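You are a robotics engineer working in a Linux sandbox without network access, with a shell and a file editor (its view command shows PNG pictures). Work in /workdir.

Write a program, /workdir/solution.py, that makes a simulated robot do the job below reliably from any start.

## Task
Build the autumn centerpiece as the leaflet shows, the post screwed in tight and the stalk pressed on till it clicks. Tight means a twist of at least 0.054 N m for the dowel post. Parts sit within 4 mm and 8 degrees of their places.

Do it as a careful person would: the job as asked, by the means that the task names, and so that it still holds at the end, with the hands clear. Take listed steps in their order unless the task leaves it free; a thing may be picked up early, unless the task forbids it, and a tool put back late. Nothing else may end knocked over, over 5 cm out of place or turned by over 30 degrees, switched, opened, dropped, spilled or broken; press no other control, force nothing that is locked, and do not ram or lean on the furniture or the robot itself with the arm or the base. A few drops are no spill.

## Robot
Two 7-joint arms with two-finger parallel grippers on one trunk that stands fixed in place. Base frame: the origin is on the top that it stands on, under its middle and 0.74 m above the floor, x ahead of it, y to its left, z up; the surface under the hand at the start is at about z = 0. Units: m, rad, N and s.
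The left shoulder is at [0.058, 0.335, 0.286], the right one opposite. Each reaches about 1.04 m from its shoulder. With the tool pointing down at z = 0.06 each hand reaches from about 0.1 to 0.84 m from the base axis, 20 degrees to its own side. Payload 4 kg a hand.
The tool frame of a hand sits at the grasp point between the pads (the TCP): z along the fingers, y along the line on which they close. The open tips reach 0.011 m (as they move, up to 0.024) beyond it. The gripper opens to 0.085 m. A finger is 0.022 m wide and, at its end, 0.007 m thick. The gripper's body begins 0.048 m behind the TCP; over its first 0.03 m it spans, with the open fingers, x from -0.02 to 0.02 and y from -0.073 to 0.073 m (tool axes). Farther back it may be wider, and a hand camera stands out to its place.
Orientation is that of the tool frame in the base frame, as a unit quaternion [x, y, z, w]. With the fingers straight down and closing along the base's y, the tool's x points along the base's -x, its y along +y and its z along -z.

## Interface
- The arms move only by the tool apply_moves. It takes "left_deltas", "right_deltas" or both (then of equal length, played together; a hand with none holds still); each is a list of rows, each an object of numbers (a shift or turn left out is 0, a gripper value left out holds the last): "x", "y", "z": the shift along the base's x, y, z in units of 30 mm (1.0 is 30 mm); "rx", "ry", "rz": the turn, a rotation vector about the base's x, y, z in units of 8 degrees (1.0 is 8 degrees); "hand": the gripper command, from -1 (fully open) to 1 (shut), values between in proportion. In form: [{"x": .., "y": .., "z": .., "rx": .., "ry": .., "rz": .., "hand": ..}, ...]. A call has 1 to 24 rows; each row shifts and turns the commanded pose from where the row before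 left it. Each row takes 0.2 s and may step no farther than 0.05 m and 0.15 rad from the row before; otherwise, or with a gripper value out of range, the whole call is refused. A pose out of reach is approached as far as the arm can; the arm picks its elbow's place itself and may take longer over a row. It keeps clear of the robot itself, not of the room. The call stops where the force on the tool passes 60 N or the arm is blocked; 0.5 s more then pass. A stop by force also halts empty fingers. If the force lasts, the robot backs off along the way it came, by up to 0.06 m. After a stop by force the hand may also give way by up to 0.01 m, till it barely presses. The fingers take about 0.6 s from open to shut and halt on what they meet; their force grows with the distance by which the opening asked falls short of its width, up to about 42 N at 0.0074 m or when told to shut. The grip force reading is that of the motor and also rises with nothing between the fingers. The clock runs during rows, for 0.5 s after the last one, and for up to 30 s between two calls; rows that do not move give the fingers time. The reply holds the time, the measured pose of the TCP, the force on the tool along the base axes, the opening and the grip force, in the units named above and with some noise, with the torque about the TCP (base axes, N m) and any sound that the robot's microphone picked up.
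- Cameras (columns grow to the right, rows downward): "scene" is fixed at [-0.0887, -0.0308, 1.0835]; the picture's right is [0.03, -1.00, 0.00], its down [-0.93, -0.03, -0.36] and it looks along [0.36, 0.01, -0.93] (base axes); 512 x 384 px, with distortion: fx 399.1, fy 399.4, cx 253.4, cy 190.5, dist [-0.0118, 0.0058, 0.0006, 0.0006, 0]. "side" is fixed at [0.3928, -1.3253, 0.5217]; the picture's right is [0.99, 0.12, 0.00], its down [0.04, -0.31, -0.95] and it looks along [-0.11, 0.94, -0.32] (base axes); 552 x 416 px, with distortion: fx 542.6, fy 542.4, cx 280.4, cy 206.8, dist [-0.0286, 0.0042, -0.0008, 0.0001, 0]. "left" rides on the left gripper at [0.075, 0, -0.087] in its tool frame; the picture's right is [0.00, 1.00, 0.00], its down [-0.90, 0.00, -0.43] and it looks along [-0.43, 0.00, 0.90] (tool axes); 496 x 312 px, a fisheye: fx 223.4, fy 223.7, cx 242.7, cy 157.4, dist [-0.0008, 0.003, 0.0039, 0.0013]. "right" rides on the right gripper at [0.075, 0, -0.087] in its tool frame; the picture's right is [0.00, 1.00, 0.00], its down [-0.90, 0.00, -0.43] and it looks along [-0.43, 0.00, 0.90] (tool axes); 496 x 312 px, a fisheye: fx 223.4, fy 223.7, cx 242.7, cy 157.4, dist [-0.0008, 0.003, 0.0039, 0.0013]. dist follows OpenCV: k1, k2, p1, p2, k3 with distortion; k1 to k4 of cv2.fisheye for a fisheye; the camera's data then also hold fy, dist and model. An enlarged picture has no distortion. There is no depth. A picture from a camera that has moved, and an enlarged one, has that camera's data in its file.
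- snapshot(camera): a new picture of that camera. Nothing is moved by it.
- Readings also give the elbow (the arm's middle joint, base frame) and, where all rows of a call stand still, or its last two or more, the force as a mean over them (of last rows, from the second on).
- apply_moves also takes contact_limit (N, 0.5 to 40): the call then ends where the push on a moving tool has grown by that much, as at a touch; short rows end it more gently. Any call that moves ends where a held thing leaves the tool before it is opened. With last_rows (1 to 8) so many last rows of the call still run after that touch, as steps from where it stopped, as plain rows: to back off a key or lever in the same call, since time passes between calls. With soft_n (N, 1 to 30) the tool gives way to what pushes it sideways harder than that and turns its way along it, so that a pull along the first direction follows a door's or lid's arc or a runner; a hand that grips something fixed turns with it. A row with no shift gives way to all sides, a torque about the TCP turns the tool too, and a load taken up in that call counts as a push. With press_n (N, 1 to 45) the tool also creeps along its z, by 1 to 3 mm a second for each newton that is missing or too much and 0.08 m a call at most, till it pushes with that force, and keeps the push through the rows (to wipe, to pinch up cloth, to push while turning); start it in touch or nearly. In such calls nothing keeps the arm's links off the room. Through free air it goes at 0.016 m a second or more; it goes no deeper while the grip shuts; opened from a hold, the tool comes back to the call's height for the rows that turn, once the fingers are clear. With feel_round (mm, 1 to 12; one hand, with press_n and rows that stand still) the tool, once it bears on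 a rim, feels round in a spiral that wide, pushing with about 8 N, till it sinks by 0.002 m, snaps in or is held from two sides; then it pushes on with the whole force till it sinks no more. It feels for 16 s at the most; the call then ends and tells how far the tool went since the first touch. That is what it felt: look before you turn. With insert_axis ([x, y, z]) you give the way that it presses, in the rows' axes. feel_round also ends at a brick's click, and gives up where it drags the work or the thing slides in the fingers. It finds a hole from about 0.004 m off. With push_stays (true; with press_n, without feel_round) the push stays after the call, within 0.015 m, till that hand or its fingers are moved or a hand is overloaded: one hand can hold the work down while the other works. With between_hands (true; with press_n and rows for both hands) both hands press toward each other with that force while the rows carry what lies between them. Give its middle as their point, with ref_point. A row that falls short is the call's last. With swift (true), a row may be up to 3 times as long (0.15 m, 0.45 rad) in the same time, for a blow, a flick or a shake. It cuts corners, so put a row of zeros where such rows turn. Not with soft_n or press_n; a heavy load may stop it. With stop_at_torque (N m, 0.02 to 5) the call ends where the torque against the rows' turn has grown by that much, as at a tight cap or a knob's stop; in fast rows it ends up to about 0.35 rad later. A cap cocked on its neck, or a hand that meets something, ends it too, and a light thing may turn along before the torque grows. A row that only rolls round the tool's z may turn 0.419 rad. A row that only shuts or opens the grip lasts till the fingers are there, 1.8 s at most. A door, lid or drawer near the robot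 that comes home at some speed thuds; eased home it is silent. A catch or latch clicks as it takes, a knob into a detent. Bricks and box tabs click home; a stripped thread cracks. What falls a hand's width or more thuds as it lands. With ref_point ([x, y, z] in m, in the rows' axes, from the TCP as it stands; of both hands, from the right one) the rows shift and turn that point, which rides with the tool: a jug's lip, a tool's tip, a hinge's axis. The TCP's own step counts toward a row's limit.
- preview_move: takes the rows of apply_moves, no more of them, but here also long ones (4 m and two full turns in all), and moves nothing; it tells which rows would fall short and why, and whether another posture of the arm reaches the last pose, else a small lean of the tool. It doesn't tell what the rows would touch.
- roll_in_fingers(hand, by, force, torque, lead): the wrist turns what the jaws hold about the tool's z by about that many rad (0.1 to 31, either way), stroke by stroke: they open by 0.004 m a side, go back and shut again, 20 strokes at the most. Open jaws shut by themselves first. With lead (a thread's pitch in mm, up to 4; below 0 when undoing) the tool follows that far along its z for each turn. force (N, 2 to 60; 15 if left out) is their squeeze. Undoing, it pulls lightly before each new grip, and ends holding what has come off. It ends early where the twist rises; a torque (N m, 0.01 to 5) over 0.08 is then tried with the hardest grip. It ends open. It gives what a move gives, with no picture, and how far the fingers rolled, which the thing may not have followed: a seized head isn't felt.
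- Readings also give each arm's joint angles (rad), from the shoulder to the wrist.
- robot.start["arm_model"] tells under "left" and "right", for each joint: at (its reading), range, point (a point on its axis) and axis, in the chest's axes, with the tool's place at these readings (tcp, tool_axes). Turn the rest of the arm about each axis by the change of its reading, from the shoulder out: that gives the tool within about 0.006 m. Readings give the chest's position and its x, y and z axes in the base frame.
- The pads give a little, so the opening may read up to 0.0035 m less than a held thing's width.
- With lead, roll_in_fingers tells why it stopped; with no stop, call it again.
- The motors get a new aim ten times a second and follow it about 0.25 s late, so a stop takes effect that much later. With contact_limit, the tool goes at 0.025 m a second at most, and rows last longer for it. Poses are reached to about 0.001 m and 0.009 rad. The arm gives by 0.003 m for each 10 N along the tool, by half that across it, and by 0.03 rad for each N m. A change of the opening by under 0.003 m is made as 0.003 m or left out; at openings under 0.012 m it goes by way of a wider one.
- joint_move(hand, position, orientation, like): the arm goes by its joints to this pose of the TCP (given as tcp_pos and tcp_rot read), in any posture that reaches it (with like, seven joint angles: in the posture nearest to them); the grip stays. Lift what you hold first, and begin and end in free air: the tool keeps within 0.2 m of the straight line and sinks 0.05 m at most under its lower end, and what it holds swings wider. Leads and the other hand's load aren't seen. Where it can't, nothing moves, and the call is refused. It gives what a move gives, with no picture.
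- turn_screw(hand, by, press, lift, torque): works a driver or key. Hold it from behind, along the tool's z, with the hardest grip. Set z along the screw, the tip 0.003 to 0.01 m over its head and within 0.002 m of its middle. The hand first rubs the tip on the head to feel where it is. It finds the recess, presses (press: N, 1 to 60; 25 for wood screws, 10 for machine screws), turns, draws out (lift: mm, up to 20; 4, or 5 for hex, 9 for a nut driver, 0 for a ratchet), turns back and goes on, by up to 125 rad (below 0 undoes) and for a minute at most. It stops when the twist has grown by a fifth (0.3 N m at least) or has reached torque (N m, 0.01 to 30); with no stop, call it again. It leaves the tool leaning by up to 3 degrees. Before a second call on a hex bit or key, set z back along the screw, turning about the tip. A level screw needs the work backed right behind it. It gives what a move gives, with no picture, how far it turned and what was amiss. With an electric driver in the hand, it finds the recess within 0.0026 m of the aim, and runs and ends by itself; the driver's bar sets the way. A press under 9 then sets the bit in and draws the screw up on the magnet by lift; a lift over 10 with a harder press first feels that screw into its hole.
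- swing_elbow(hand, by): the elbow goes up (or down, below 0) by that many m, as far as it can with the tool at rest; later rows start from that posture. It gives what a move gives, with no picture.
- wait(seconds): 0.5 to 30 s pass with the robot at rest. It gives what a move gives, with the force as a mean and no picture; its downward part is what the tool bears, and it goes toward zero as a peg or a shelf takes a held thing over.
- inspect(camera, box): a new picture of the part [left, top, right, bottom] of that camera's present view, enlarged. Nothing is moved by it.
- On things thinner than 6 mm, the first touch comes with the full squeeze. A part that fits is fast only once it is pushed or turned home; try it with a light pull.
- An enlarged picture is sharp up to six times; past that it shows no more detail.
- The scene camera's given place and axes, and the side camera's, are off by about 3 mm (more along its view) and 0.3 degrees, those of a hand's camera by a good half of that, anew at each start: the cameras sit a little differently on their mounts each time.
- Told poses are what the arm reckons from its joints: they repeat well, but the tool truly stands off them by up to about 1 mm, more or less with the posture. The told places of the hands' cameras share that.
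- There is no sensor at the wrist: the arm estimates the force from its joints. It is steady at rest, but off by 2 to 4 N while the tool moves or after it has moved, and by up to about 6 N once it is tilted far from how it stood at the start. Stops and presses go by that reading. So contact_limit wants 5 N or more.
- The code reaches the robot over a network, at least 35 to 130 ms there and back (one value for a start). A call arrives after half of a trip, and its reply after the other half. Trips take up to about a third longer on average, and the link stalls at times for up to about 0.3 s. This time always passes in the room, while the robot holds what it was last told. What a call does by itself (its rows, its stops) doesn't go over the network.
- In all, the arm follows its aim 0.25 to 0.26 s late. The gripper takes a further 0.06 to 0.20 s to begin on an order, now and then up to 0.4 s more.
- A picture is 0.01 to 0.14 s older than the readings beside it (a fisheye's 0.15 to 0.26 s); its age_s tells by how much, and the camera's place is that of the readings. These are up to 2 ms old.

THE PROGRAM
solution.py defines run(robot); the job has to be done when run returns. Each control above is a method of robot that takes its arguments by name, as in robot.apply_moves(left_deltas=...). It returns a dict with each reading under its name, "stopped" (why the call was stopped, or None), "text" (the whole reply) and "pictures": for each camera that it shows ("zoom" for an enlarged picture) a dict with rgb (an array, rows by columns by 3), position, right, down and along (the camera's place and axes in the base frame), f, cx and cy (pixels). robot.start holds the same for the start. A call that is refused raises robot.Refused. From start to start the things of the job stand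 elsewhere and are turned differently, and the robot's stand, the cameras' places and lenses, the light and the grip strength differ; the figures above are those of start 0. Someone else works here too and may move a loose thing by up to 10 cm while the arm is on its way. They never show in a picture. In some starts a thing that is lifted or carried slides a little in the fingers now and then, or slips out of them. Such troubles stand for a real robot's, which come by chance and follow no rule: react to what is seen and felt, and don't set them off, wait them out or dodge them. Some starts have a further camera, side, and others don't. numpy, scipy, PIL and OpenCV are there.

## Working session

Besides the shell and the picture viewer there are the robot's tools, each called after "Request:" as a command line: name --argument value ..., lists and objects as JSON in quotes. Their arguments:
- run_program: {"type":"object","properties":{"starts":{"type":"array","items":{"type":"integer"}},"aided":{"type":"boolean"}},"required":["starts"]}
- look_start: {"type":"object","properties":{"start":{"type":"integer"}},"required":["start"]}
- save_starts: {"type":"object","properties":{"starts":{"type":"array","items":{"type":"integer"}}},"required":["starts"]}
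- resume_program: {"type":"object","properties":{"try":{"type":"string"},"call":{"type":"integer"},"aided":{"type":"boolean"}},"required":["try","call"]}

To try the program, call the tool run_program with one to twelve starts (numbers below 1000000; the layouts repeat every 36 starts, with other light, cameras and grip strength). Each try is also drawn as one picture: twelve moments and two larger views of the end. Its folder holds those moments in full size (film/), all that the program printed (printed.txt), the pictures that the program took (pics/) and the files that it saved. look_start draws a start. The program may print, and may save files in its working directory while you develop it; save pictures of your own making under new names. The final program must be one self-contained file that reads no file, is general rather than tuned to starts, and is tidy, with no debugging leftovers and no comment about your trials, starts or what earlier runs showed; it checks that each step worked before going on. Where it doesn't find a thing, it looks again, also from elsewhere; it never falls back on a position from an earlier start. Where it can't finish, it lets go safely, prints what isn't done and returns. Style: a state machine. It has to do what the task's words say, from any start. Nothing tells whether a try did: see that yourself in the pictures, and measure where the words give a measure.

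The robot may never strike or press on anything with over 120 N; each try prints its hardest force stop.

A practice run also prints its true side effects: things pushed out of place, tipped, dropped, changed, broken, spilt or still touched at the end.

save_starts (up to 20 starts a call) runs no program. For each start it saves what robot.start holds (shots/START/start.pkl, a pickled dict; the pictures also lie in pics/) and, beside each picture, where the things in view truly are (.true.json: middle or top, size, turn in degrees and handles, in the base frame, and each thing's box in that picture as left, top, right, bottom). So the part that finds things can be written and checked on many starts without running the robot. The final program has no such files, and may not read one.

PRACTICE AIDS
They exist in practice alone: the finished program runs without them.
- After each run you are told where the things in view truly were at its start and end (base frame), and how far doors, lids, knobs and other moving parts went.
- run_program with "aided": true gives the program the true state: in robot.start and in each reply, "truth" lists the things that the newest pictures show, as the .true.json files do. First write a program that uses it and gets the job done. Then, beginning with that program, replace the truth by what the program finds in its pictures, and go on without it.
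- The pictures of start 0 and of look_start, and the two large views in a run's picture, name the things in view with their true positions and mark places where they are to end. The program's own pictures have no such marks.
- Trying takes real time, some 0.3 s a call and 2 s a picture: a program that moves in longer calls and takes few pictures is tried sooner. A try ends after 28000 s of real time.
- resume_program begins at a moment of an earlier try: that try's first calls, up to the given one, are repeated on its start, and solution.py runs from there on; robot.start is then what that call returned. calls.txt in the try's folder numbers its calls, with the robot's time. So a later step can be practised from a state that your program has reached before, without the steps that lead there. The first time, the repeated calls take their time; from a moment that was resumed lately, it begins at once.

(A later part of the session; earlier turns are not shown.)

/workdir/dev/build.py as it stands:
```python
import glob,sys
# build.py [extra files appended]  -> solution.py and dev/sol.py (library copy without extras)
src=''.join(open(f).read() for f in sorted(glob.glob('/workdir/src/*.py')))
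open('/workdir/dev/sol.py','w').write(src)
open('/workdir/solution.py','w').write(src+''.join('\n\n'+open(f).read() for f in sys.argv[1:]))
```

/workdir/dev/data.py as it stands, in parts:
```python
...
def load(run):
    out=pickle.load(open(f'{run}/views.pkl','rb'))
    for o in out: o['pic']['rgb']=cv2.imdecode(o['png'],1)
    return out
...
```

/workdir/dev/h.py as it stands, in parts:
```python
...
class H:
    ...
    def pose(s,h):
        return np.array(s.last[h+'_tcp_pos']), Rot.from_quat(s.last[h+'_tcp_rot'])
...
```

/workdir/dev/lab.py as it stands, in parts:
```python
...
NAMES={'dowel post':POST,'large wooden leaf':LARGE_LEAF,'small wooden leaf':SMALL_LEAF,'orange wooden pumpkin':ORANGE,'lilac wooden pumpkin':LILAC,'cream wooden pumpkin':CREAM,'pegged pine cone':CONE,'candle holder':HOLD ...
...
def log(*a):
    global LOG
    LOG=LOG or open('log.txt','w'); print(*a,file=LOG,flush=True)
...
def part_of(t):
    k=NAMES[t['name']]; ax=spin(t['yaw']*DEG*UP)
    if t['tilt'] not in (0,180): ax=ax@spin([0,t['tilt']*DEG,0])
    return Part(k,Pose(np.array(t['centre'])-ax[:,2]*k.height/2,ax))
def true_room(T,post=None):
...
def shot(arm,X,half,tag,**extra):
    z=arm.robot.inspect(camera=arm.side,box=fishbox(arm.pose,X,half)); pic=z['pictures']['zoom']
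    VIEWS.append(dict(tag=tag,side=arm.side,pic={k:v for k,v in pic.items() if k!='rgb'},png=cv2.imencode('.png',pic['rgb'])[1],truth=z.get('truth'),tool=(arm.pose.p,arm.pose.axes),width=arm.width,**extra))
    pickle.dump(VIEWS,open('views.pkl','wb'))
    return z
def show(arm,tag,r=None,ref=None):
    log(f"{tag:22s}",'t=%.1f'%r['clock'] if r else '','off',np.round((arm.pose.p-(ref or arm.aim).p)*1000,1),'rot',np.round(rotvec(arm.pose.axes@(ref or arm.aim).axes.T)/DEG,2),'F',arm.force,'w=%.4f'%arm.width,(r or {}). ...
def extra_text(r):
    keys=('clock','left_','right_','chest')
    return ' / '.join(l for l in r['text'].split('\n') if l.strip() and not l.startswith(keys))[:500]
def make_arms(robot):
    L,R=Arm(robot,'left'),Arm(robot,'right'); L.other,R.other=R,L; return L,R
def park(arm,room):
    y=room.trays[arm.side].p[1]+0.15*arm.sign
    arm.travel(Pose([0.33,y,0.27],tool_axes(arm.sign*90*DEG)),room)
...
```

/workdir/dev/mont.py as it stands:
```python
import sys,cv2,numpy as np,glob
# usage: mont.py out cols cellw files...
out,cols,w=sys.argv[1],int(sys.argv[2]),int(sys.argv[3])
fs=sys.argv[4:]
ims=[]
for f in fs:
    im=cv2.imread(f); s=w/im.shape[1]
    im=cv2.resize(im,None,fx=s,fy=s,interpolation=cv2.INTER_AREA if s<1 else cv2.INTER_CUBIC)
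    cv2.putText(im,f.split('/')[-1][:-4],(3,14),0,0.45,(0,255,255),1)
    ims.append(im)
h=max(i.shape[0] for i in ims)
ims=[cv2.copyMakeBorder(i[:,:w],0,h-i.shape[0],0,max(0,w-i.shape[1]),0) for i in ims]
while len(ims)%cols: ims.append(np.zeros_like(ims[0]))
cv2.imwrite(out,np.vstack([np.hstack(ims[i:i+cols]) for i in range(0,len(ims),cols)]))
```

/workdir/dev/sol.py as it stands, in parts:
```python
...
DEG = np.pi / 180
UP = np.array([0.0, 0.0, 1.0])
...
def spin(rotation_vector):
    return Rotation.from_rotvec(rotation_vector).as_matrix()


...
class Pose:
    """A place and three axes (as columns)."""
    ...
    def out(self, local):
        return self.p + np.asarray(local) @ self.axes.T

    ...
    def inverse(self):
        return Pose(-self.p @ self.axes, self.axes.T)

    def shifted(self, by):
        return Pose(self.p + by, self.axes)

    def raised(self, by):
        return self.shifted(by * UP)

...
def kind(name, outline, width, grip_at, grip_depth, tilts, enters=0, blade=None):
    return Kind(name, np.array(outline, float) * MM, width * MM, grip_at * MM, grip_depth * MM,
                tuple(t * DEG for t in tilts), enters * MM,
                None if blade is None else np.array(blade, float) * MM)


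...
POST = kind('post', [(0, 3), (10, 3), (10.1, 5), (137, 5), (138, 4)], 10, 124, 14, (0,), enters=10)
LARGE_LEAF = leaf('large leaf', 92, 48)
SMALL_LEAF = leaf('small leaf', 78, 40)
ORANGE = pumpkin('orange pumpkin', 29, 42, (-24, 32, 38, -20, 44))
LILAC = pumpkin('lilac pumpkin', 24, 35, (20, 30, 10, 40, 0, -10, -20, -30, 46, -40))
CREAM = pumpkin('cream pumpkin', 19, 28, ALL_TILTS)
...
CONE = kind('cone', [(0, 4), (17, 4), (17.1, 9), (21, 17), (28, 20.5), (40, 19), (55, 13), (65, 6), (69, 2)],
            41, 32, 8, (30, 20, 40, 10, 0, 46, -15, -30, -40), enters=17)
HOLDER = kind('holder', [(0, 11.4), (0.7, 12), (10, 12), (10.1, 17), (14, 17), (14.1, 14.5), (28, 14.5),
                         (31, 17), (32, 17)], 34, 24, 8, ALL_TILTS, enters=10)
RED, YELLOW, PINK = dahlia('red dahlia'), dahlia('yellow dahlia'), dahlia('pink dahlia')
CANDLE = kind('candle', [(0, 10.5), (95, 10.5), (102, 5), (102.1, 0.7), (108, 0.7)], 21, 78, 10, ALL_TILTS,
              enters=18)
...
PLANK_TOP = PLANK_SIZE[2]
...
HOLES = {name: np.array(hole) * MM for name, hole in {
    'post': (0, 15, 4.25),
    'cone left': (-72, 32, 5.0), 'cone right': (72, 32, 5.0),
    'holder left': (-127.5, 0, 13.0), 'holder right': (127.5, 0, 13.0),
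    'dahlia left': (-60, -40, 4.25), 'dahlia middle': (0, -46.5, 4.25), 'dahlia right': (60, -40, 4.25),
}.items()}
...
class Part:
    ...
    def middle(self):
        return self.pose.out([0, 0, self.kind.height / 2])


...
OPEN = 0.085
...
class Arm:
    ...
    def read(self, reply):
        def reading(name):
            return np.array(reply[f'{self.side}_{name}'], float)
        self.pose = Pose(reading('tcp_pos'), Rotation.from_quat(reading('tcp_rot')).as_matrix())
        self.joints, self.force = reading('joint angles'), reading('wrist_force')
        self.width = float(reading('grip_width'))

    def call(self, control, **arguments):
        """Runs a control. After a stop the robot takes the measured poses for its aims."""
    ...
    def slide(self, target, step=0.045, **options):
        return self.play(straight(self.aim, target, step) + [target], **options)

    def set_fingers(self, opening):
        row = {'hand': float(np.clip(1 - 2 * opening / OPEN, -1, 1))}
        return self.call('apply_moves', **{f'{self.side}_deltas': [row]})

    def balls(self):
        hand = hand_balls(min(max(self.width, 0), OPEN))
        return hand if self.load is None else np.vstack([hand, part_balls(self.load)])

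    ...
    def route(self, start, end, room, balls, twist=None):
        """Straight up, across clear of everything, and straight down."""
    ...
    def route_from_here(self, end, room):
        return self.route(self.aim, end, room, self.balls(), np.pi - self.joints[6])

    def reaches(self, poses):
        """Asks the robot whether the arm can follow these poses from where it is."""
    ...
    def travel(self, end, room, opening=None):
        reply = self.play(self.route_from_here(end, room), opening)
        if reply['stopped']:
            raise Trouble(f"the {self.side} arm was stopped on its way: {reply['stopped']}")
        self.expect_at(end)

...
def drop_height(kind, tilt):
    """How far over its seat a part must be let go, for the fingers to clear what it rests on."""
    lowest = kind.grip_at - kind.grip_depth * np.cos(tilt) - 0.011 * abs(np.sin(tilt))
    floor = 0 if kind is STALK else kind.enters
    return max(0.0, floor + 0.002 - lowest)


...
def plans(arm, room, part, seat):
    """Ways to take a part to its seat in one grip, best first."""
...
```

```bash
cd /workdir/runs/011_start3; cat log.txt | cut -c1-600; cd /workdir; python3 dev/mont.py m.png 4 400 runs/011_start3/pics/*zoom.png
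```

```text
['large leaf', 'orange pumpkin', 'small leaf', 'lilac pumpkin', 'cream pumpkin', 'holder', 'candle', 'cone', 'holder', 'candle', 'cone', 'red dahlia', 'yellow dahlia', 'pink dahlia', 'post']
hover                   off [-0.3 -0.2 -0.6] rot [-0.09  0.21 -0.08] F [-1.  -0.8  0.8] w=0.0258  
down                   t=8.7 off [ 0.   0.  -0.6] rot [-0.09  0.21 -0.08] F [-0.3  0.3  0.9] w=0.0258  left joints allow a turn about the tool's z of: [5.236, -3.142]
closed                 t=9.9 off [ 0.   0.  -0.5] rot [-0.09  0.21  0.39] F [-0.3  0.5  0.8] w=0.0095  left joints allow a turn about the tool's z of: [5.236, -3.142]
lift                   t=11.8 off [-0.4 -0.1 -0.3] rot [-0.19  0.17  0.39] F [-0.6  1.2 -1.7] w=0.0095  left joints allow a turn about the tool's z of: [5.236, -3.316]
over                    off [-0.2  0.2 -0.8] rot [-0.14  0.22  0.09] F [0.  0.2 0.6] w=0.0095  
eye 100 [ 0.3209 -0.1753  0.1119]
near                   t=25.4 off [-0.1  0.2 -1. ] rot [-0.13  0.1   0.21] F [0.2 0.9 0.4] w=0.0095  left joints allow a turn about the tool's z of: [5.236, -2.793]
touch                  t=27.5 off [-0.3 -0.3  2.5] rot [-0.14  0.22  0.21] F [-0.1  0.7  1. ] w=0.0095 stopped in row 6 (left hand): the force on the tool changed by as much as was asked; the commanded pose now lies on the row's line, as far along as the tool got left joints allow a turn about the tool's z of: [5.236, -2.793] / stopped in row 6 (left hand): the force on the tool changed by as much as was asked; the commanded pose now lies on the row's line, as far along as the tool got
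feel                   t=45.0 off [2.8 5.5 0.1] rot [0.17 0.59 0.09] F [-9.1  8.6 10.6] w=0.0095  left joints allow a turn about the tool's z of: [5.236, -2.793] / the left tool went since the first touch: [0.0031, 0.0058, -0.0025]
roll                   t=107.7 off [ 1.4  6.6 -2.6] rot [-0.12 -0.01 79.63] F [ 0.2 -0.2 -1. ] w=0.0156  fingers rolled: 17.453 / strokes: 6
clock: 107.7
left_tcp_pos: [0.3054, -0.0724, 0.1527]
left_tcp_rot: [0.7, 0.714, 0.0, 0.001]
left_wrist_force: [0.2, -0.2, -1.0]
left_mean force: [0.13, -0.21, -0.97]
left_wrist_torque: [0.01, 0.0, 0.2]
left_grip_width: 0.0156
left_gripper_force: 0.0
left_joint angles: [0.382, 0.86, -1.164, 1.634, 0.836, 1.222, 2.964]
left_elbow: [0.356, 0.2211, 0.565]
right_tcp_pos: [0.3213, -0.1751, 0.1127]
right_tcp_rot: [0.75, -0.63, -0.156, -0.13]
right_wrist_force: [1.9, -0.2, -1.3]
right_mean force: [1.85, -0.13, -1.26]
right_wrist_torque: [0.02, 0.24, 0.18]
right_grip_width: 0.0853
right_gripper_force: 0.0
right_joint angles: [-0.251, 0.405, -0.464, 2.32, -0.494, 0.504, -1.138]
right_elbow: [0.2171, -0.3762, 0.674]
chest position: [0.0, -0.0001, 0.2857]
chest axes: [[1.0, 0.0, 0.0], [0.0, 1.0, 0.0], [0.0, 0.0, 1.0]]
fingers rolled: 17.453
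strokes: 6
roll                   t=129.6 off [ 1.1  5.4 -2.5] rot [   0.68    0.25 -175.4 ] F [-0.7 -0.5 -0.8] w=0.0156 the twist at the wrist rose to the torque asked for fingers rolled: 1.257 / strokes: 3 / stopped: the twist at the wrist rose to the torque asked for
clock: 129.6
left_tcp_pos: [0.3051, -0.0736, 0.1528]
left_tcp_rot: [-0.14, 0.99, 0.001, 0.004]
left_wrist_force: [-0.7, -0.5, -0.8]
left_mean force: [-0.72, -0.47, -0.76]
left_wrist_torque: [0.11, -0.04, 0.19]
left_grip_width: 0.0156
left_gripper_force: 0.0
left_joint angles: [0.583, 0.66, -0.716, 1.637, 0.497, 1.033, 1.403]
left_elbow: [0.2759, 0.1959, 0.621]
right_tcp_pos: [0.3213, -0.1751, 0.1127]
right_tcp_rot: [0.75, -0.63, -0.156, -0.13]
right_wrist_force: [1.6, -0.2, -1.2]
right_mean force: [1.61, -0.18, -1.22]
right_wrist_torque: [0.0, 0.2, 0.19]
right_grip_width: 0.0853
right_gripper_force: 0.0
right_joint angles: [-0.251, 0.405, -0.464, 2.32, -0.494, 0.504, -1.138]
right_elbow: [0.2171, -0.3762, 0.674]
chest position: [0.0, -0.0001, 0.2857]
chest axes: [[1.0, 0.0, 0.0], [0.0, 1.0, 0.0], [0.0, 0.0, 1.0]]
fingers rolled: 1.257
strokes: 3
stopped: the twist at the wrist rose to the torque asked for
up                     t=131.9 off [0.3 0.1 0.6] rot [0. 0. 0.] F [ 0.  -0.3 -1.1] w=0.0303  left joints allow a turn about the tool's z of: [2.094, -5.76]
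```

View /workdir/m.png

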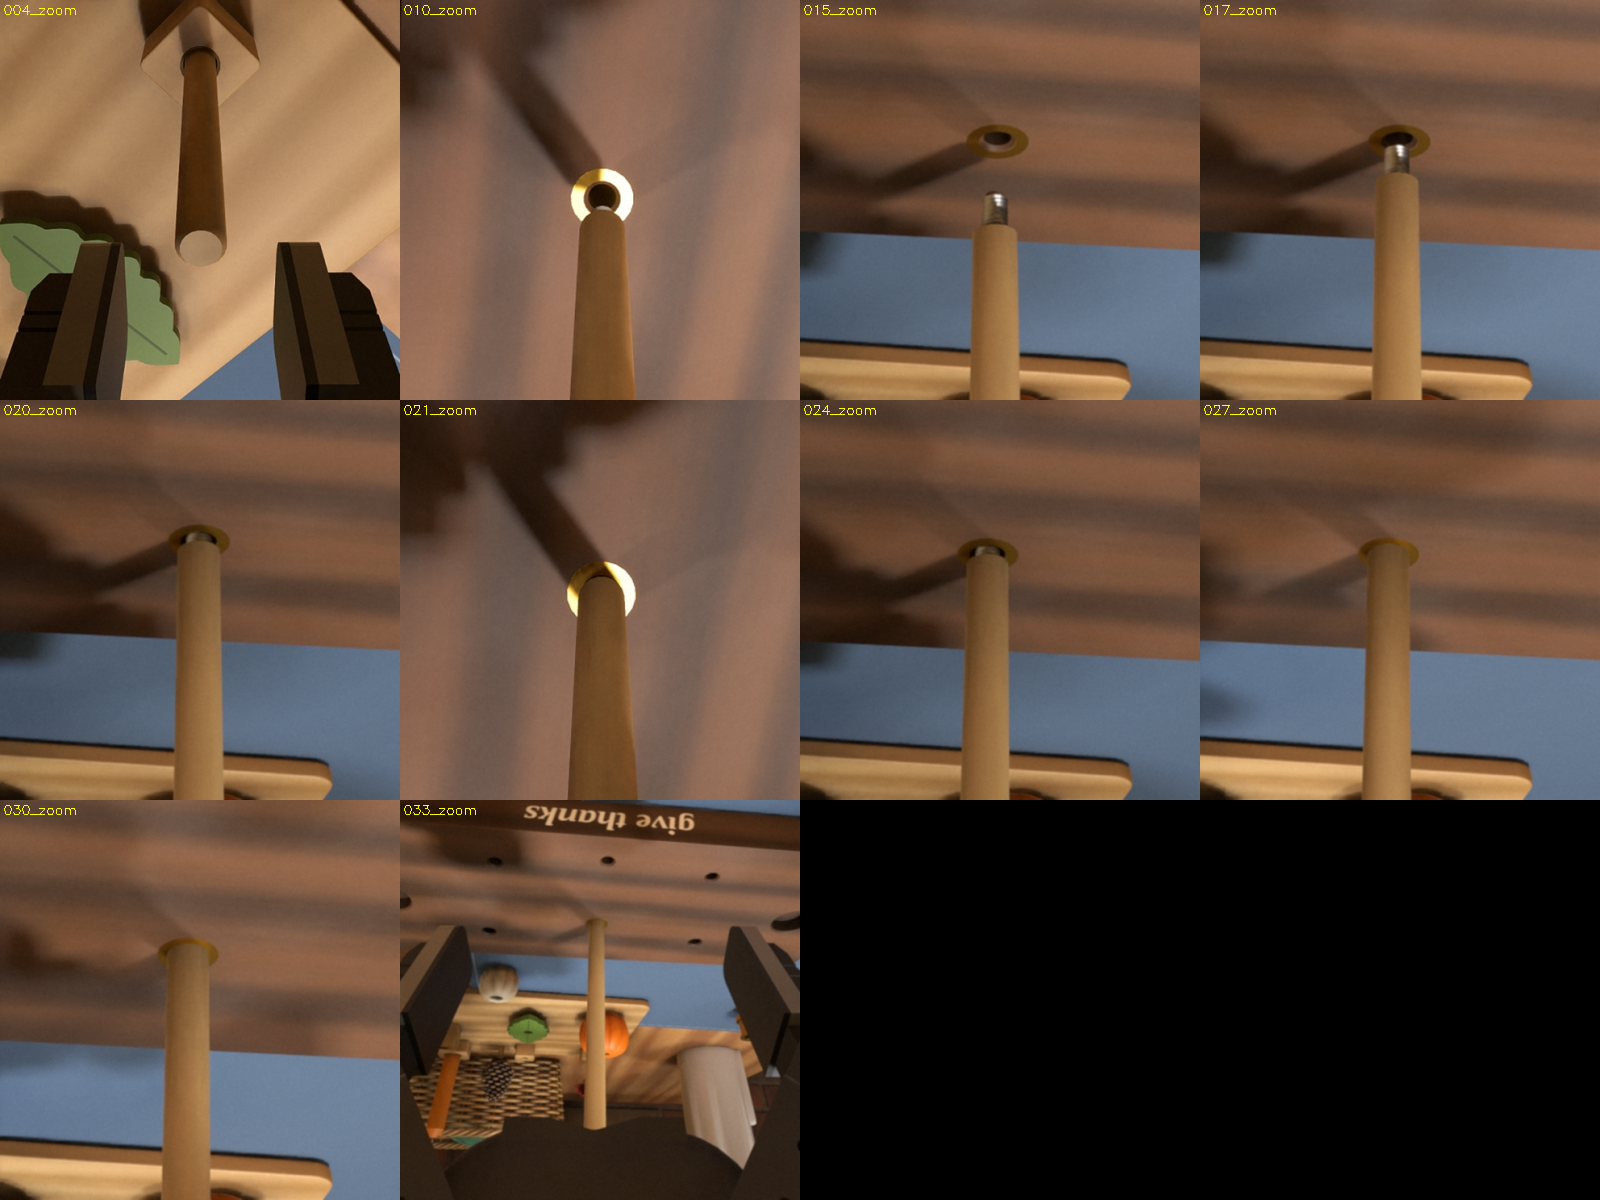

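```bash
cd /workdir; python3 - <<'E'
s=open('dev/lab.py').read()
s=s.replace("if l.strip() and not l.startswith(keys))[:500]","if l.strip() and not l.startswith(keys) and 'joints allow' not in l and not l.startswith('stopped'))[:300]")
s=s.replace("(r or {}).get('stopped') or ''","((r or {}).get('stopped') or '')[:60]")
s+='''
def sync(room,T):
    for t in T or []:
        if t['name']=='centerpiece plank':
            new=Pose([*t['centre'][:2],0],spin(t['yaw']*DEG*UP))
            room.plank=new
        elif t['name'] in NAMES:
            n=part_of(t); c=[p for p in room.loose if p.kind is n.kind and np.linalg.norm(p.middle-n.middle)<0.11]
            if c and n.middle[2]<0.08: c[0].pose=n.pose
def true_of(T,kind,near):
    c=[part_of(t) for t in T or [] if NAMES.get(t['name']) is kind]
    return min(c,key=lambda p:np.linalg.norm(p.middle-near)) if c else None
'''
open('dev/lab.py','w').write(s)
E
cat > dev/exp2.py <<'E'
def fetch(arm,room,part,seat,mouth_z,tag):
    k=part.kind
    P=plans(arm,room,part,seat)
    for plan in P[:8]:
        up=max(0.03,part.middle[2]+k.height/2+0.025-plan.pick.p[2]+0.01)
        r1=arm.route_from_here(plan.pick.raised(up),room)+[plan.pick]
        r2=arm.route(plan.pick,plan.place,room,arm.balls())
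        if arm.reaches(r1) and arm.reaches(r1+r2): break
    else:
        log(tag,'no plan',len(P)); return False
    log('==',tag,arm.side,'tilt %.0f'%np.degrees(np.arcsin(-plan.place.axes[2,0])),'cost %.1f'%plan.cost,'open',plan.opening)
    arm.travel(plan.pick.raised(up),room,plan.opening)
    z=shot(arm,part.middle,max(k.radius,k.height/2)+0.012,'pre',kind=k.name)
    old=part.pose; sync(room,z['truth'])
    if np.linalg.norm(old.p-part.pose.p)>0.003: log('MOVED',old.p,part.pose.p); return fetch(arm,room,part,seat,mouth_z,tag)
    r=arm.slide(plan.pick,0.02,); show(arm,'down',r)
    r=arm.set_fingers(0); show(arm,'closed',r)
    room.loose.remove(part); held=arm.pose.inverse()@part.pose; held.p[1]=0 if k.blade is None else held.p[1]
    arm.load=Part(k,held)
    r=arm.slide(plan.pick.raised(0.03),0.01); show(arm,'lift',r)
    place=plan.place
    if k.blade is None:
        foot=place.out(held.p); place=place.shifted([seat.p[0]-foot[0],seat.p[1]-foot[1],seat.p[2]+drop_height(k,np.arcsin(-place.axes[2,0]))-foot[2]])
    foot=place.out(held.p); entry=place.raised(mouth_z-foot[2]); mouth=np.r_[seat.p[:2],mouth_z]
    side=entry.axes[:,1]*0.05
    arm.travel(entry.raised(0.04).shifted(side),room)
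    shot(arm,mouth,0.03,'aside',kind=k.name,mouth=mouth)
    arm.slide(entry.raised(0.04)); r=arm.slide(entry.raised(0.012),0.015); show(arm,'over',r)
    z=shot(arm,mouth+(0.006+min(k.height/2,0.03))*UP,max(k.radius,min(k.height/2,0.035))+0.014,'over',kind=k.name,mouth=mouth)
    t=true_of(z['truth'],k,mouth)
    if t: log('   true foot - mouth',np.round((t.pose.p-mouth)*1000,1),'axis',t.pose.axis)
    depth=entry.p[2]-place.p[2]; probe=min(depth,0.007)
    r=arm.slide(entry.raised(0.003),0.01)
    r=arm.slide(entry.raised(-probe),0.003,contact_limit=6); show(arm,'probe',r,entry)
    if r['stopped'] and entry.p[2]-arm.pose.p[2]<0.003:
        shot(arm,mouth+0.01*UP,0.035,'blocked',kind=k.name,mouth=mouth)
        r=arm.call('apply_moves',**{arm.side+'_deltas':[{}]*2},press_n=8,feel_round=4,insert_axis=[0,0,-1]); show(arm,'feel',r,entry); arm.aim=arm.pose
        place=Pose([*arm.pose.p[:2],place.p[2]],place.axes)
    if arm.pose.p[2]>place.p[2]+0.001:
        r=arm.slide(place,0.005,contact_limit=10); show(arm,'lower',r,place)
    if k.enters:
        r=arm.slide(place.raised(-0.012),0.002,contact_limit=15); show(arm,'press',r,place)
    z=shot(arm,mouth+0.01*UP,0.04,'seated',kind=k.name,mouth=mouth)
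    r=arm.set_fingers(min(arm.width+0.009,OPEN)); show(arm,'open',r,place); arm.load=None
    r=arm.slide(entry.raised(0.045),0.02); show(arm,'up',r)
    z=shot(arm,seat.p+k.height/2*UP,max(k.radius,k.height/2)+0.015,'after',kind=k.name,mouth=mouth)
    t=true_of(z['truth'],k,seat.p)
    if t: log('   true foot - seat',np.round((t.pose.p-seat.p)*1000,1),'axis',t.pose.axis,'yaw',np.degrees(np.arctan2(t.pose.axes[1,0],t.pose.axes[0,0])))
    sync(room,z['truth'])
    room.built.append(Part(k,seat)); return True
def run(robot):
    L,R=make_arms(robot); arms={'left':L,'right':R}
    room=true_room(robot.snapshot(camera='side')['truth']+[],post=[0.445,0.23,0])
    for t in robot.snapshot(camera='scene')['truth']:
        if t['name'] in NAMES and all(np.linalg.norm(p.middle-t['centre'])>0.003 for p in room.loose): room.loose.append(part_of(t))
    post=[p for p in room.loose if p.kind is POST][0]; room.loose.remove(post); room.built.append(post)
    log([p.kind.name for p in room.loose])
    park(R,room); park(L,room)
    z=PLANK_TOP; steps=[]
    for k in (LARGE_LEAF,ORANGE,SMALL_LEAF,LILAC,CREAM): steps.append((k,'post',z,0.159)); z+=k.height
    steps+=[(CONE,'cone left',.014,.031),(CONE,'cone right',.014,.031),(HOLDER,'holder left',.021,.031),(HOLDER,'holder right',.021,.031),(YELLOW,'dahlia middle',.011,.031),(RED,'dahlia left',.011,.031),(PINK,'dahlia right',.011,.031),(CANDLE,'holder left',.035,.053),(CANDLE,'holder right',.035,.053)]
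    last=None
    for k,h,z,mz in steps:
        seat=room.plank@Pose([*HOLES[h][:2],z]); c=sorted([p for p in room.loose if p.kind is k],key=lambda p:p.middle[1])
        if not c: log(k.name,'missing'); continue
        part=c[-1] if len(c)>1 and seat.p[1]>room.plank.out([0,HOLES[h][1],0])[1] else c[0]
        a=L if part.middle[1]>room.trays['left'].p[1]-0.3 else R
        try:
            if last is a.other: park(last,room)
            last=a
            fetch(a,room,part,seat,mz,k.name+' '+h)
        except Trouble as e:
            log('TROUBLE',e); break
    park(last,room)
E
python3 dev/build.py dev/lab.py dev/exp2.py; tail -3 runs/011_start3/calls.txt
```

```text
24 130.7 s apply_moves
25 131.9 s apply_moves
26 132.1 s inspect
```

Request:
resume_program --try "011_start3" --call 25 --aided true

```text
start 3: the program ran to its end; ended at 586 s after 305 calls; force stops 0; side effects: none; picture: runs/012_start3/film.png
truly, at the start (base frame, m): centerpiece plank middle [0.305, -0.094, 0.016], turned 4.0 degrees; large wooden leaf middle [0.345, 0.191, 0.021], turned -90.0 degrees; orange wooden pumpkin middle [0.258, 0.16, 0.03], turned -90.0 degrees; small wooden leaf middle [0.347, -0.321, 0.021], turned -90.0 degrees; lilac wooden pumpkin middle [0.227, -0.298, 0.027], turned 27.0 degrees; cream wooden pumpkin middle [0.377, 0.076, 0.014], turned -75.0 degrees; candle holder middle [0.086, 0.132, 0.016], turned -153.0 degrees; dinner candle middle [0.445, 0.302, 0.063], turned -90.0 degrees; pegged pine cone middle [0.381, 0.305, 0.044], turned -27.0 degrees; candle holder middle [0.396, -0.465, 0.025], turned -16.0 degrees; dinner candle middle [0.445, -0.43, 0.063], turned -90.0 degrees; pegged pine cone middle [0.435, -0.299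, 0.044], turned -12.0 degrees; red silk dahlia middle [0.255, 0.302, 0.04], turned -90.0 degrees; yellow silk dahlia middle [0.113, -0.424, 0.031], turned -71.0 degrees; pink silk dahlia middle [0.241, -0.486, 0.04], turned 100.0 degrees; dowel post middle [0.445, 0.23, 0.078], turned -90.0 degrees
truly, at the end (base frame, m): centerpiece plank middle [0.303, -0.085, 0.016], turned 5.0 degrees; large wooden leaf middle [0.303, -0.07, 0.033], turned -180.0 degrees; orange wooden pumpkin middle [0.302, -0.07, 0.057], turned -123.0 degrees; small wooden leaf middle [0.301, -0.07, 0.08], turned 5.0 degrees; lilac wooden pumpkin middle [0.301, -0.07, 0.1], turned 21.0 degrees; cream wooden pumpkin middle [0.301, -0.07, 0.132], turned -137.0 degrees; candle holder middle [0.43, -0.074, 0.037], turned -70.0 degrees; dinner candle middle [0.43, -0.075, 0.089], turned -153.0 degrees; pegged pine cone middle [0.372, -0.047, 0.048], turned 16.0 degrees; candle holder middle [0.175, -0.096, 0.037], turned 157.0 degrees; dinner candle middle [0.175, -0.097, 0.089], turned -10.0 degrees; pegged pine cone middle [0.229, -0.059, 0.048], turned 43.0 degrees; red silk dahlia middle [0.246, -0.13, 0.046], turned 152.0 degrees; yellow silk dahlia middle [0.307, -0.132, 0.046], turned -85.0 degrees; pink silk dahlia middle [0.366, -0.12, 0.046], turned 140.0 degrees; dowel post middle [0.302, -0.07, 0.09], turned -116.0 degrees
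```

```bash
cd /workdir/runs/012_start3; cat log.txt | grep -v '^down\|^lift\|^up ' | sed 's/  */ /g; s/stopped in row [0-9]* ([a-z]* hand): the force on the tool chan.*changed/STOP/; s/rot \[[^]]*\]//' | cut -c1-170
```

```text
['large leaf', 'orange pumpkin', 'small leaf', 'lilac pumpkin', 'cream pumpkin', 'holder', 'candle', 'cone', 'holder', 'candle', 'cone', 'red dahlia', 'yellow dahlia', 'p
== large leaf post left tilt -24 cost 3.8 open 0.064
closed t=148.3 off [-0.2 0.1 -0.3]  F [-0.3 0.2 0.1] w=0.0476 
over t=156.6 off [-0.2 -0.1 -0.6]  F [0. 0.4 0.8] w=0.0476 
 true foot - mouth [ 0.1 0. 11.5] axis [-0.0174 -0.0012 0.9998]
probe t=159.3 off [ 0.8 0.3 -6.2]  F [ 3.3 -0.8 1.6] w=0.0476 
lower t=164.8 off [ 0.7 0.2 -0. ]  F [ 3.2 -0.7 2.5] w=0.0476 
open t=166.0 off [-0.7 0.6 -0. ]  F [0.5 1.4 0.1] w=0.0564 
 true foot - seat [1. 0. 0.5] axis [0. 0. 1.] yaw 179.0
== orange pumpkin post left tilt -24 cost 1.3 open 0.07400000000000001
closed t=175.5 off [-0.4 0.7 -0.3]  F [-0.2 0.2 0.9] w=0.0575 
over t=182.8 off [-0.3 0.1 -0.6]  F [0.2 0.6 1.1] w=0.0575 
 true foot - mouth [-0.7 0.3 12. ] axis [-0.0098 -0.0145 0.9998]
probe t=185.7 off [-0.1 0. -7.2]  F [1.4 0. 0.3] w=0.0575 
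lower t=192.0 off [0. 0.1 0.5]  F [0.8 0.1 0.6] w=0.0575 
open t=193.2 off [0. 0.1 0.5]  F [0.5 0.3 1.1] w=0.0663 
 true foot - seat [0. 0. 0.] axis [0. 0. 1.] yaw -124.0
== small leaf post right tilt -24 cost 2.8 open 0.056
closed t=205.7 off [ 0.4 0. -1. ]  F [ 1.6 -0.9 -0.8] w=0.0401 
over t=214.0 off [ 0.1 0. -0.8]  F [0.7 1.2 0.2] w=0.0401 
 true foot - mouth [-0. 0. 11.5] axis [0.0348 0.0024 0.9994]
probe t=216.9 off [ 0.3 0. -7.9]  F [1.6 0.3 0.8] w=0.0401 
lower t=220.5 off [-0.2 0. -0.6]  F [ 0.1 -0.2 0.5] w=0.0401 
open t=221.7 off [-0.1 0. -0.5]  F [ 0. -0.1 0.6] w=0.0496 
 true foot - seat [-1. 0. -0.5] axis [0. 0. 1.] yaw 4.0
== lilac pumpkin post right tilt 30 cost 2.0 open 0.064
closed t=235.4 off [ 0.3 -0.4 -0. ]  F [0.9 0.3 0.3] w=0.0476 
over t=242.5 off [ 0.4 -0.4 0.2]  F [1.2 0.3 1.5] w=0.0476 
 true foot - mouth [-0.2 -0.1 11.5] axis [0.0164 0.006 0.9998]
probe t=245.4 off [ 1. 0.2 -7. ]  F [ 0.3 -0.8 0.1] w=0.0476 
lower t=249.0 off [ 0.6 -0.1 0.6]  F [1.6 0.5 2. ] w=0.0476 
open t=250.2 off [ 0.5 -0.1 0.5]  F [1.4 0.7 0.3] w=0.0564 
 true foot - seat [ 0. 0. -0.5] axis [0. 0. 1.] yaw 19.999999999999996
== cream pumpkin post left tilt 10 cost 2.5 open 0.054
MOVED [0.377 0.076 0. ] [0.365 0.022 0. ]
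== cream pumpkin post left tilt 10 cost 2.5 open 0.054
closed t=266.8 off [-0.6 0.2 0.1]  F [-0.5 0.3 0.3] w=0.0360 
over t=274.5 off [-0.5 0.1 0.7]  F [-0.6 -0.7 0.5] w=0.0360 
 true foot - mouth [-0.8 0.2 13. ] axis [-0.013 -0.0117 0.9998]
probe t=277.3 off [-0. 0.2 -6.3]  F [ 1.6 -0.7 -0.4] w=0.0360 
lower t=279.6 off [ 0.1 -0. 0.3]  F [ 0.2 -0.7 0.4] w=0.0360 
open t=280.8 off [-0.3 0.3 0.7]  F [-1.4 1.5 -0.5] w=0.0449 
 true foot - seat [0. 0. 0.] axis [0. 0. 1.] yaw -138.0
== cone cone left right tilt 20 cost 1.6 open 0.057
closed t=293.1 off [ 0.4 -0.3 0.5]  F [ 1.3 -2.2 2.6] w=0.0428 
over t=301.7 off [0.6 0.4 0.7]  F [ 2.8 -0.9 0.9] w=0.0428 
 true foot - mouth [ 1.1 0.1 12.5] axis [0. 0. 1.]
probe t=304.4 off [ 0.5 0.2 -2.2]  F [ 2.4 -1.3 0.6] w=0.0428 stopped in row 4 (right hand): the force on the tool changed 
feel t=311.6 off [ -1.5 -0.6 -18. ]  F [1.6 0.2 1.8] w=0.0428 stopped in row 2 (right hand): it sank and bears again, or i the right tool went since the first touch: [-0.
press t=313.2 off [ 0.1 0.5 -1.4]  F [ 0.9 -0.2 1.9] w=0.0428 stopped in row 5 (right hand): the force on the tool changed 
open t=314.4 off [ 0.2 -0.5 -1.6]  F [ 0.9 -0.9 1.5] w=0.0520 
 true foot - seat [ 0.1 -0.9 -0.5] axis [0. 0. 1.] yaw 42.0
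== cone cone right left tilt 10 cost 2.2 open 0.057
closed t=327.4 off [-0.3 0.1 0.1]  F [-0.6 0.7 0.5] w=0.0428 
over t=335.5 off [ 0.1 0.2 -0.1]  F [-0.4 0.8 -0.2] w=0.0422 
 true foot - mouth [-4.8 -1.5 13.9] axis [0.1496 0.0457 0.9877]
probe t=338.2 off [ 0.1 -0.2 -1.7]  F [-1.2 -0.1 1.1] w=0.0422 stopped in row 4 (left hand): the force on the tool changed 
feel t=350.4 off [-3.6 -2.8 -8.7]  F [-1.2 1. 0.1] w=0.0422 stopped in row 2 (left hand): it sank and bears again, or is the left tool went since the first touch: [-0.003
lower t=351.6 off [ 0.6 -0.4 3.9]  F [-0.8 2.9 8.1] w=0.0422 
press t=353.6 off [ 2.3 -1.3 -3.4]  F [-1.3 4. 16.4] w=0.0415 
open t=355.2 off [ 2.2 -1. -3.6]  F [-1.3 2.1 1.1] w=0.0513 
 true foot - seat [-0.6 3.1 -0.5] axis [0. 0. 1.] yaw 15.999999999999996
== holder holder left right tilt 20 cost 1.7 open 0.05
closed t=372.3 off [-0.1 0.2 -1.2]  F [ 1.4 -0.8 0.3] w=0.0333 
over t=383.5 off [ 0.1 -0.2 -1.2]  F [-1.8 0.4 2. ] w=0.0333 
 true foot - mouth [ 0. 0.1 11. ] axis [0. 0. 1.]
probe t=386.4 off [ 0. 0.4 -8.3]  F [0.4 0.5 1.7] w=0.0333 
lower t=387.4 off [0.1 0.6 0.1]  F [-0.6 -0.6 5.8] w=0.0333 
press t=388.9 off [0.2 0.7 0.1]  F [-0.4 -0.1 2.7] w=0.0333 stopped in row 4 (right hand): the force on the tool changed 
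open t=390.1 off [ 0.2 0.7 -0. ]  F [-0.2 -0.3 2.1] w=0.0425 
 true foot - seat [ 0. 1.1 -0. ] axis [0. 0. 1.] yaw 155.0
== holder holder right left tilt 20 cost 1.9 open 0.05
closed t=403.0 off [-0.1 0.3 -0.1]  F [ 0. -0.7 0.1] w=0.0337 
over t=412.1 off [-0.3 -0.3 -0.5]  F [-0.7 0.9 -1.8] w=0.0337 
 true foot - mouth [-0. -0.1 12. ] axis [0. 0. 1.]
probe t=414.9 off [ 0.2 0.3 -7.9]  F [ 0.8 -1.4 -1.4] w=0.0337 
lower t=416.0 off [ 0.3 0.3 -0.1]  F [-0.5 -0.2 -0.2] w=0.0337 
press t=417.8 off [ 0.4 0.2 -0.6]  F [-0.7 -0.1 -1. ] w=0.0337 stopped in row 6 (left hand): the force on the tool changed 
open t=419.2 off [ 0.5 -0.1 -0.4]  F [-1. 0.2 0.2] w=0.0425 
 true foot - seat [-0. -0.1 -0. ] axis [0. 0. 1.] yaw -70.0
== yellow dahlia dahlia middle right tilt 30 cost 1.1 open 0.057
closed t=435.6 off [0.2 0.3 0.6]  F [ 1. -0.3 0. ] w=0.0394 
over t=443.2 off [0.4 0.3 0.1]  F [ 0.6 -2.1 0.2] w=0.0394 
 true foot - mouth [ 0.9 -0.7 12. ] axis [0. 0. 1.]
probe t=445.9 off [-0.1 0.5 -2. ]  F [ 2.4 -0.9 0.6] w=0.0394 stopped in row 5 (right hand): the force on the tool changed 
feel t=464.5 off [ -5.3 1.7 -16.2]  F [11.7 -3.9 10.9] w=0.0394 the right tool went since the first touch: [-0.0054, 0.0016, -0.0003]
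lower t=465.7 off [1. 0.3 3.5]  F [ 1.1 -1.4 0.3] w=0.0394 stopped in row 2 (right hand): the force on the tool changed 
press t=467.2 off [0.9 0.2 3.5]  F [ 1.1 -1.7 0.6] w=0.0394 stopped in row 4 (right hand): the force on the tool changed 
open t=468.4 off [0.9 0.2 3.4]  F [ 1.1 -1.9 -0.3] w=0.0479 
 true foot - seat [-3.1 1.3 4. ] axis [0. 0. 1.] yaw -85.0
== red dahlia dahlia left left tilt 20 cost 0.2 open 0.057
closed t=483.0 off [-0.4 0.1 0.2]  F [0.2 1.1 0.3] w=0.0408 
over t=492.5 off [ 0.1 -0.3 -0.7]  F [-1.7 0.1 0.1] w=0.0401 
 true foot - mouth [-0.2 -0.2 13. ] axis [-0.0154 0.0082 0.9998]
probe t=495.4 off [ 0.3 0.2 -7.8]  F [ 1.1 1.2 -1. ] w=0.0401 
lower t=496.8 off [ 0. -0.2 2.7]  F [0.6 2.1 5.6] w=0.0401 
press t=498.5 off [ 0. -0.1 2.8]  F [0.4 1.6 1. ] w=0.0401 stopped in row 5 (left hand): the force on the tool changed 
open t=499.8 off [-0.1 -0.2 2.6]  F [-0.9 0.3 -0.7] w=0.0493 
 true foot - seat [-0.7 0.1 4. ] axis [0. 0. 1.] yaw 152.0
== pink dahlia dahlia right right tilt 20 cost 0.2 open 0.057
closed t=515.5 off [0.3 0.4 1.1]  F [-0.7 -1.9 0.5] w=0.0405 
over t=522.9 off [ 0.3 -0.2 0.5]  F [1.4 0.8 0.3] w=0.0405 
 true foot - mouth [ 1.2 -0.7 13. ] axis [-0.0134 0.0112 0.9998]
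probe t=525.7 off [ 0.1 -0.1 -6.4]  F [ 0.7 -1.4 -0.7] w=0.0405 
lower t=527.1 off [0.3 0. 3.9]  F [-1.4 -2.8 7.4] w=0.0405 
press t=528.7 off [0.6 0.3 4. ]  F [-0.3 -2.5 0.1] w=0.0405 stopped in row 5 (right hand): the force on the tool changed 
open t=529.9 off [0.6 0.3 3.9]  F [-0.1 -2. -1.6] w=0.0496 
 true foot - seat [-0.3 -0.4 4. ] axis [0. 0. 1.] yaw 140.0
== candle holder left right tilt 20 cost 0.0 open 0.037000000000000005
closed t=538.3 off [-0.7 -0.6 0. ]  F [ 0.3 -1.2 0.6] w=0.0207 
over t=546.8 off [-0.6 -1.2 -0. ]  F [ 1.2 -2.1 2. ] w=0.0207 
 true foot - mouth [-1. -0.9 12. ] axis [0. 0. 1.]
probe t=549.6 off [-0.5 -0.5 -7.3]  F [ 1.8 -1.4 0.7] w=0.0207 
lower t=551.1 off [-0.6 -0.6 -0.1]  F [ 0.6 -1. 0.6] w=0.0207 
press t=552.6 off [-0.7 -0.1 -0.1]  F [ 0.4 -1.3 2.4] w=0.0207 stopped in row 4 (right hand): the force on the tool changed 
open t=553.8 off [-0.7 -0.2 -0.1]  F [ 0.4 -1.5 1.4] w=0.0296 
 true foot - seat [-1. -0.9 -0. ] axis [0. 0. 1.] yaw -9.999999999999998
== candle holder right left tilt 20 cost 0.0 open 0.037000000000000005
closed t=565.1 off [ 0. -0.1 -0.1]  F [0.1 0.3 1.1] w=0.0207 
over t=572.8 off [-0.1 -0.1 -0.7]  F [-0.9 -0.7 -1.4] w=0.0207 
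 true foot - mouth [-0. -0.1 12. ] axis [0. 0. 1.]
probe t=575.6 off [ 0.5 0. -7.5]  F [-0.6 0.2 0.1] w=0.0207 
lower t=577.0 off [-0.3 -0.7 -0.2]  F [ 0.1 -1.1 1.4] w=0.0207 
press t=578.9 off [-0.2 -1.2 0.1]  F [-0.7 -0.6 1.3] w=0.0207 stopped in row 6 (left hand): the force on the tool changed 
open t=580.1 off [ 0.2 0.1 -0.2]  F [-1.4 -1.5 -0.3] w=0.0296 
 true foot - seat [-0. -1.1 -0. ] axis [0. 0. 1.] yaw -153.0
```

View /workdir/runs/012_start3/film.png

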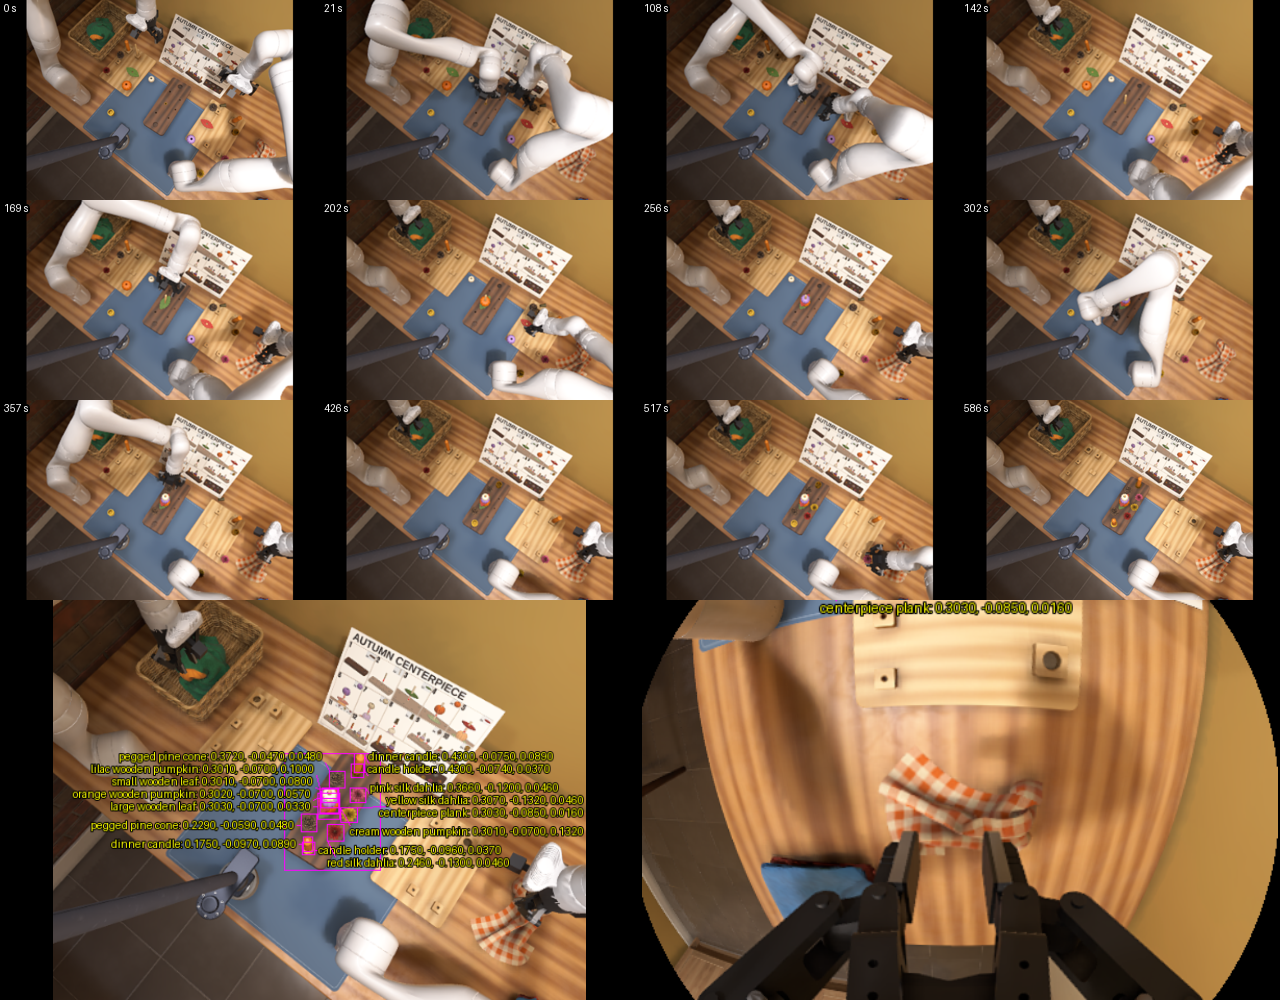

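```bash
cd /workdir; cat > dev/vm.py <<'E'
import sys,pickle,cv2,numpy as np
# vm.py run tag(s) cols size [from to]
V=pickle.load(open(sys.argv[1]+'/views.pkl','rb')); tags=sys.argv[2].split(','); cols=int(sys.argv[3]); w=int(sys.argv[4])
ims=[]
for i,v in enumerate(V):
    if v['tag'] in tags or tags==['all']:
        im=cv2.imdecode(v['png'],1)[...,::-1].copy(); s=w/max(im.shape[:2]); im=cv2.resize(im,None,fx=s,fy=s,interpolation=cv2.INTER_AREA)
        im=cv2.copyMakeBorder(im,0,w-im.shape[0],0,w-im.shape[1],0); cv2.putText(im,'%d %s'%(i,v['tag']),(3,14),0,0.45,(0,255,255),1); ims.append(im)
if len(sys.argv)>5: ims=ims[int(sys.argv[5]):int(sys.argv[6])]
while len(ims)%cols: ims.append(np.zeros_like(ims[0]))
cv2.imwrite('/workdir/m.png',np.vstack([np.hstack(ims[i:i+cols]) for i in range(0,len(ims),cols)]))
E
python3 dev/vm.py runs/012_start3 over 5 320; cp m.png m0.png; python3 dev/vm.py runs/012_start3 pre 5 320
```

```text
(no output)
```

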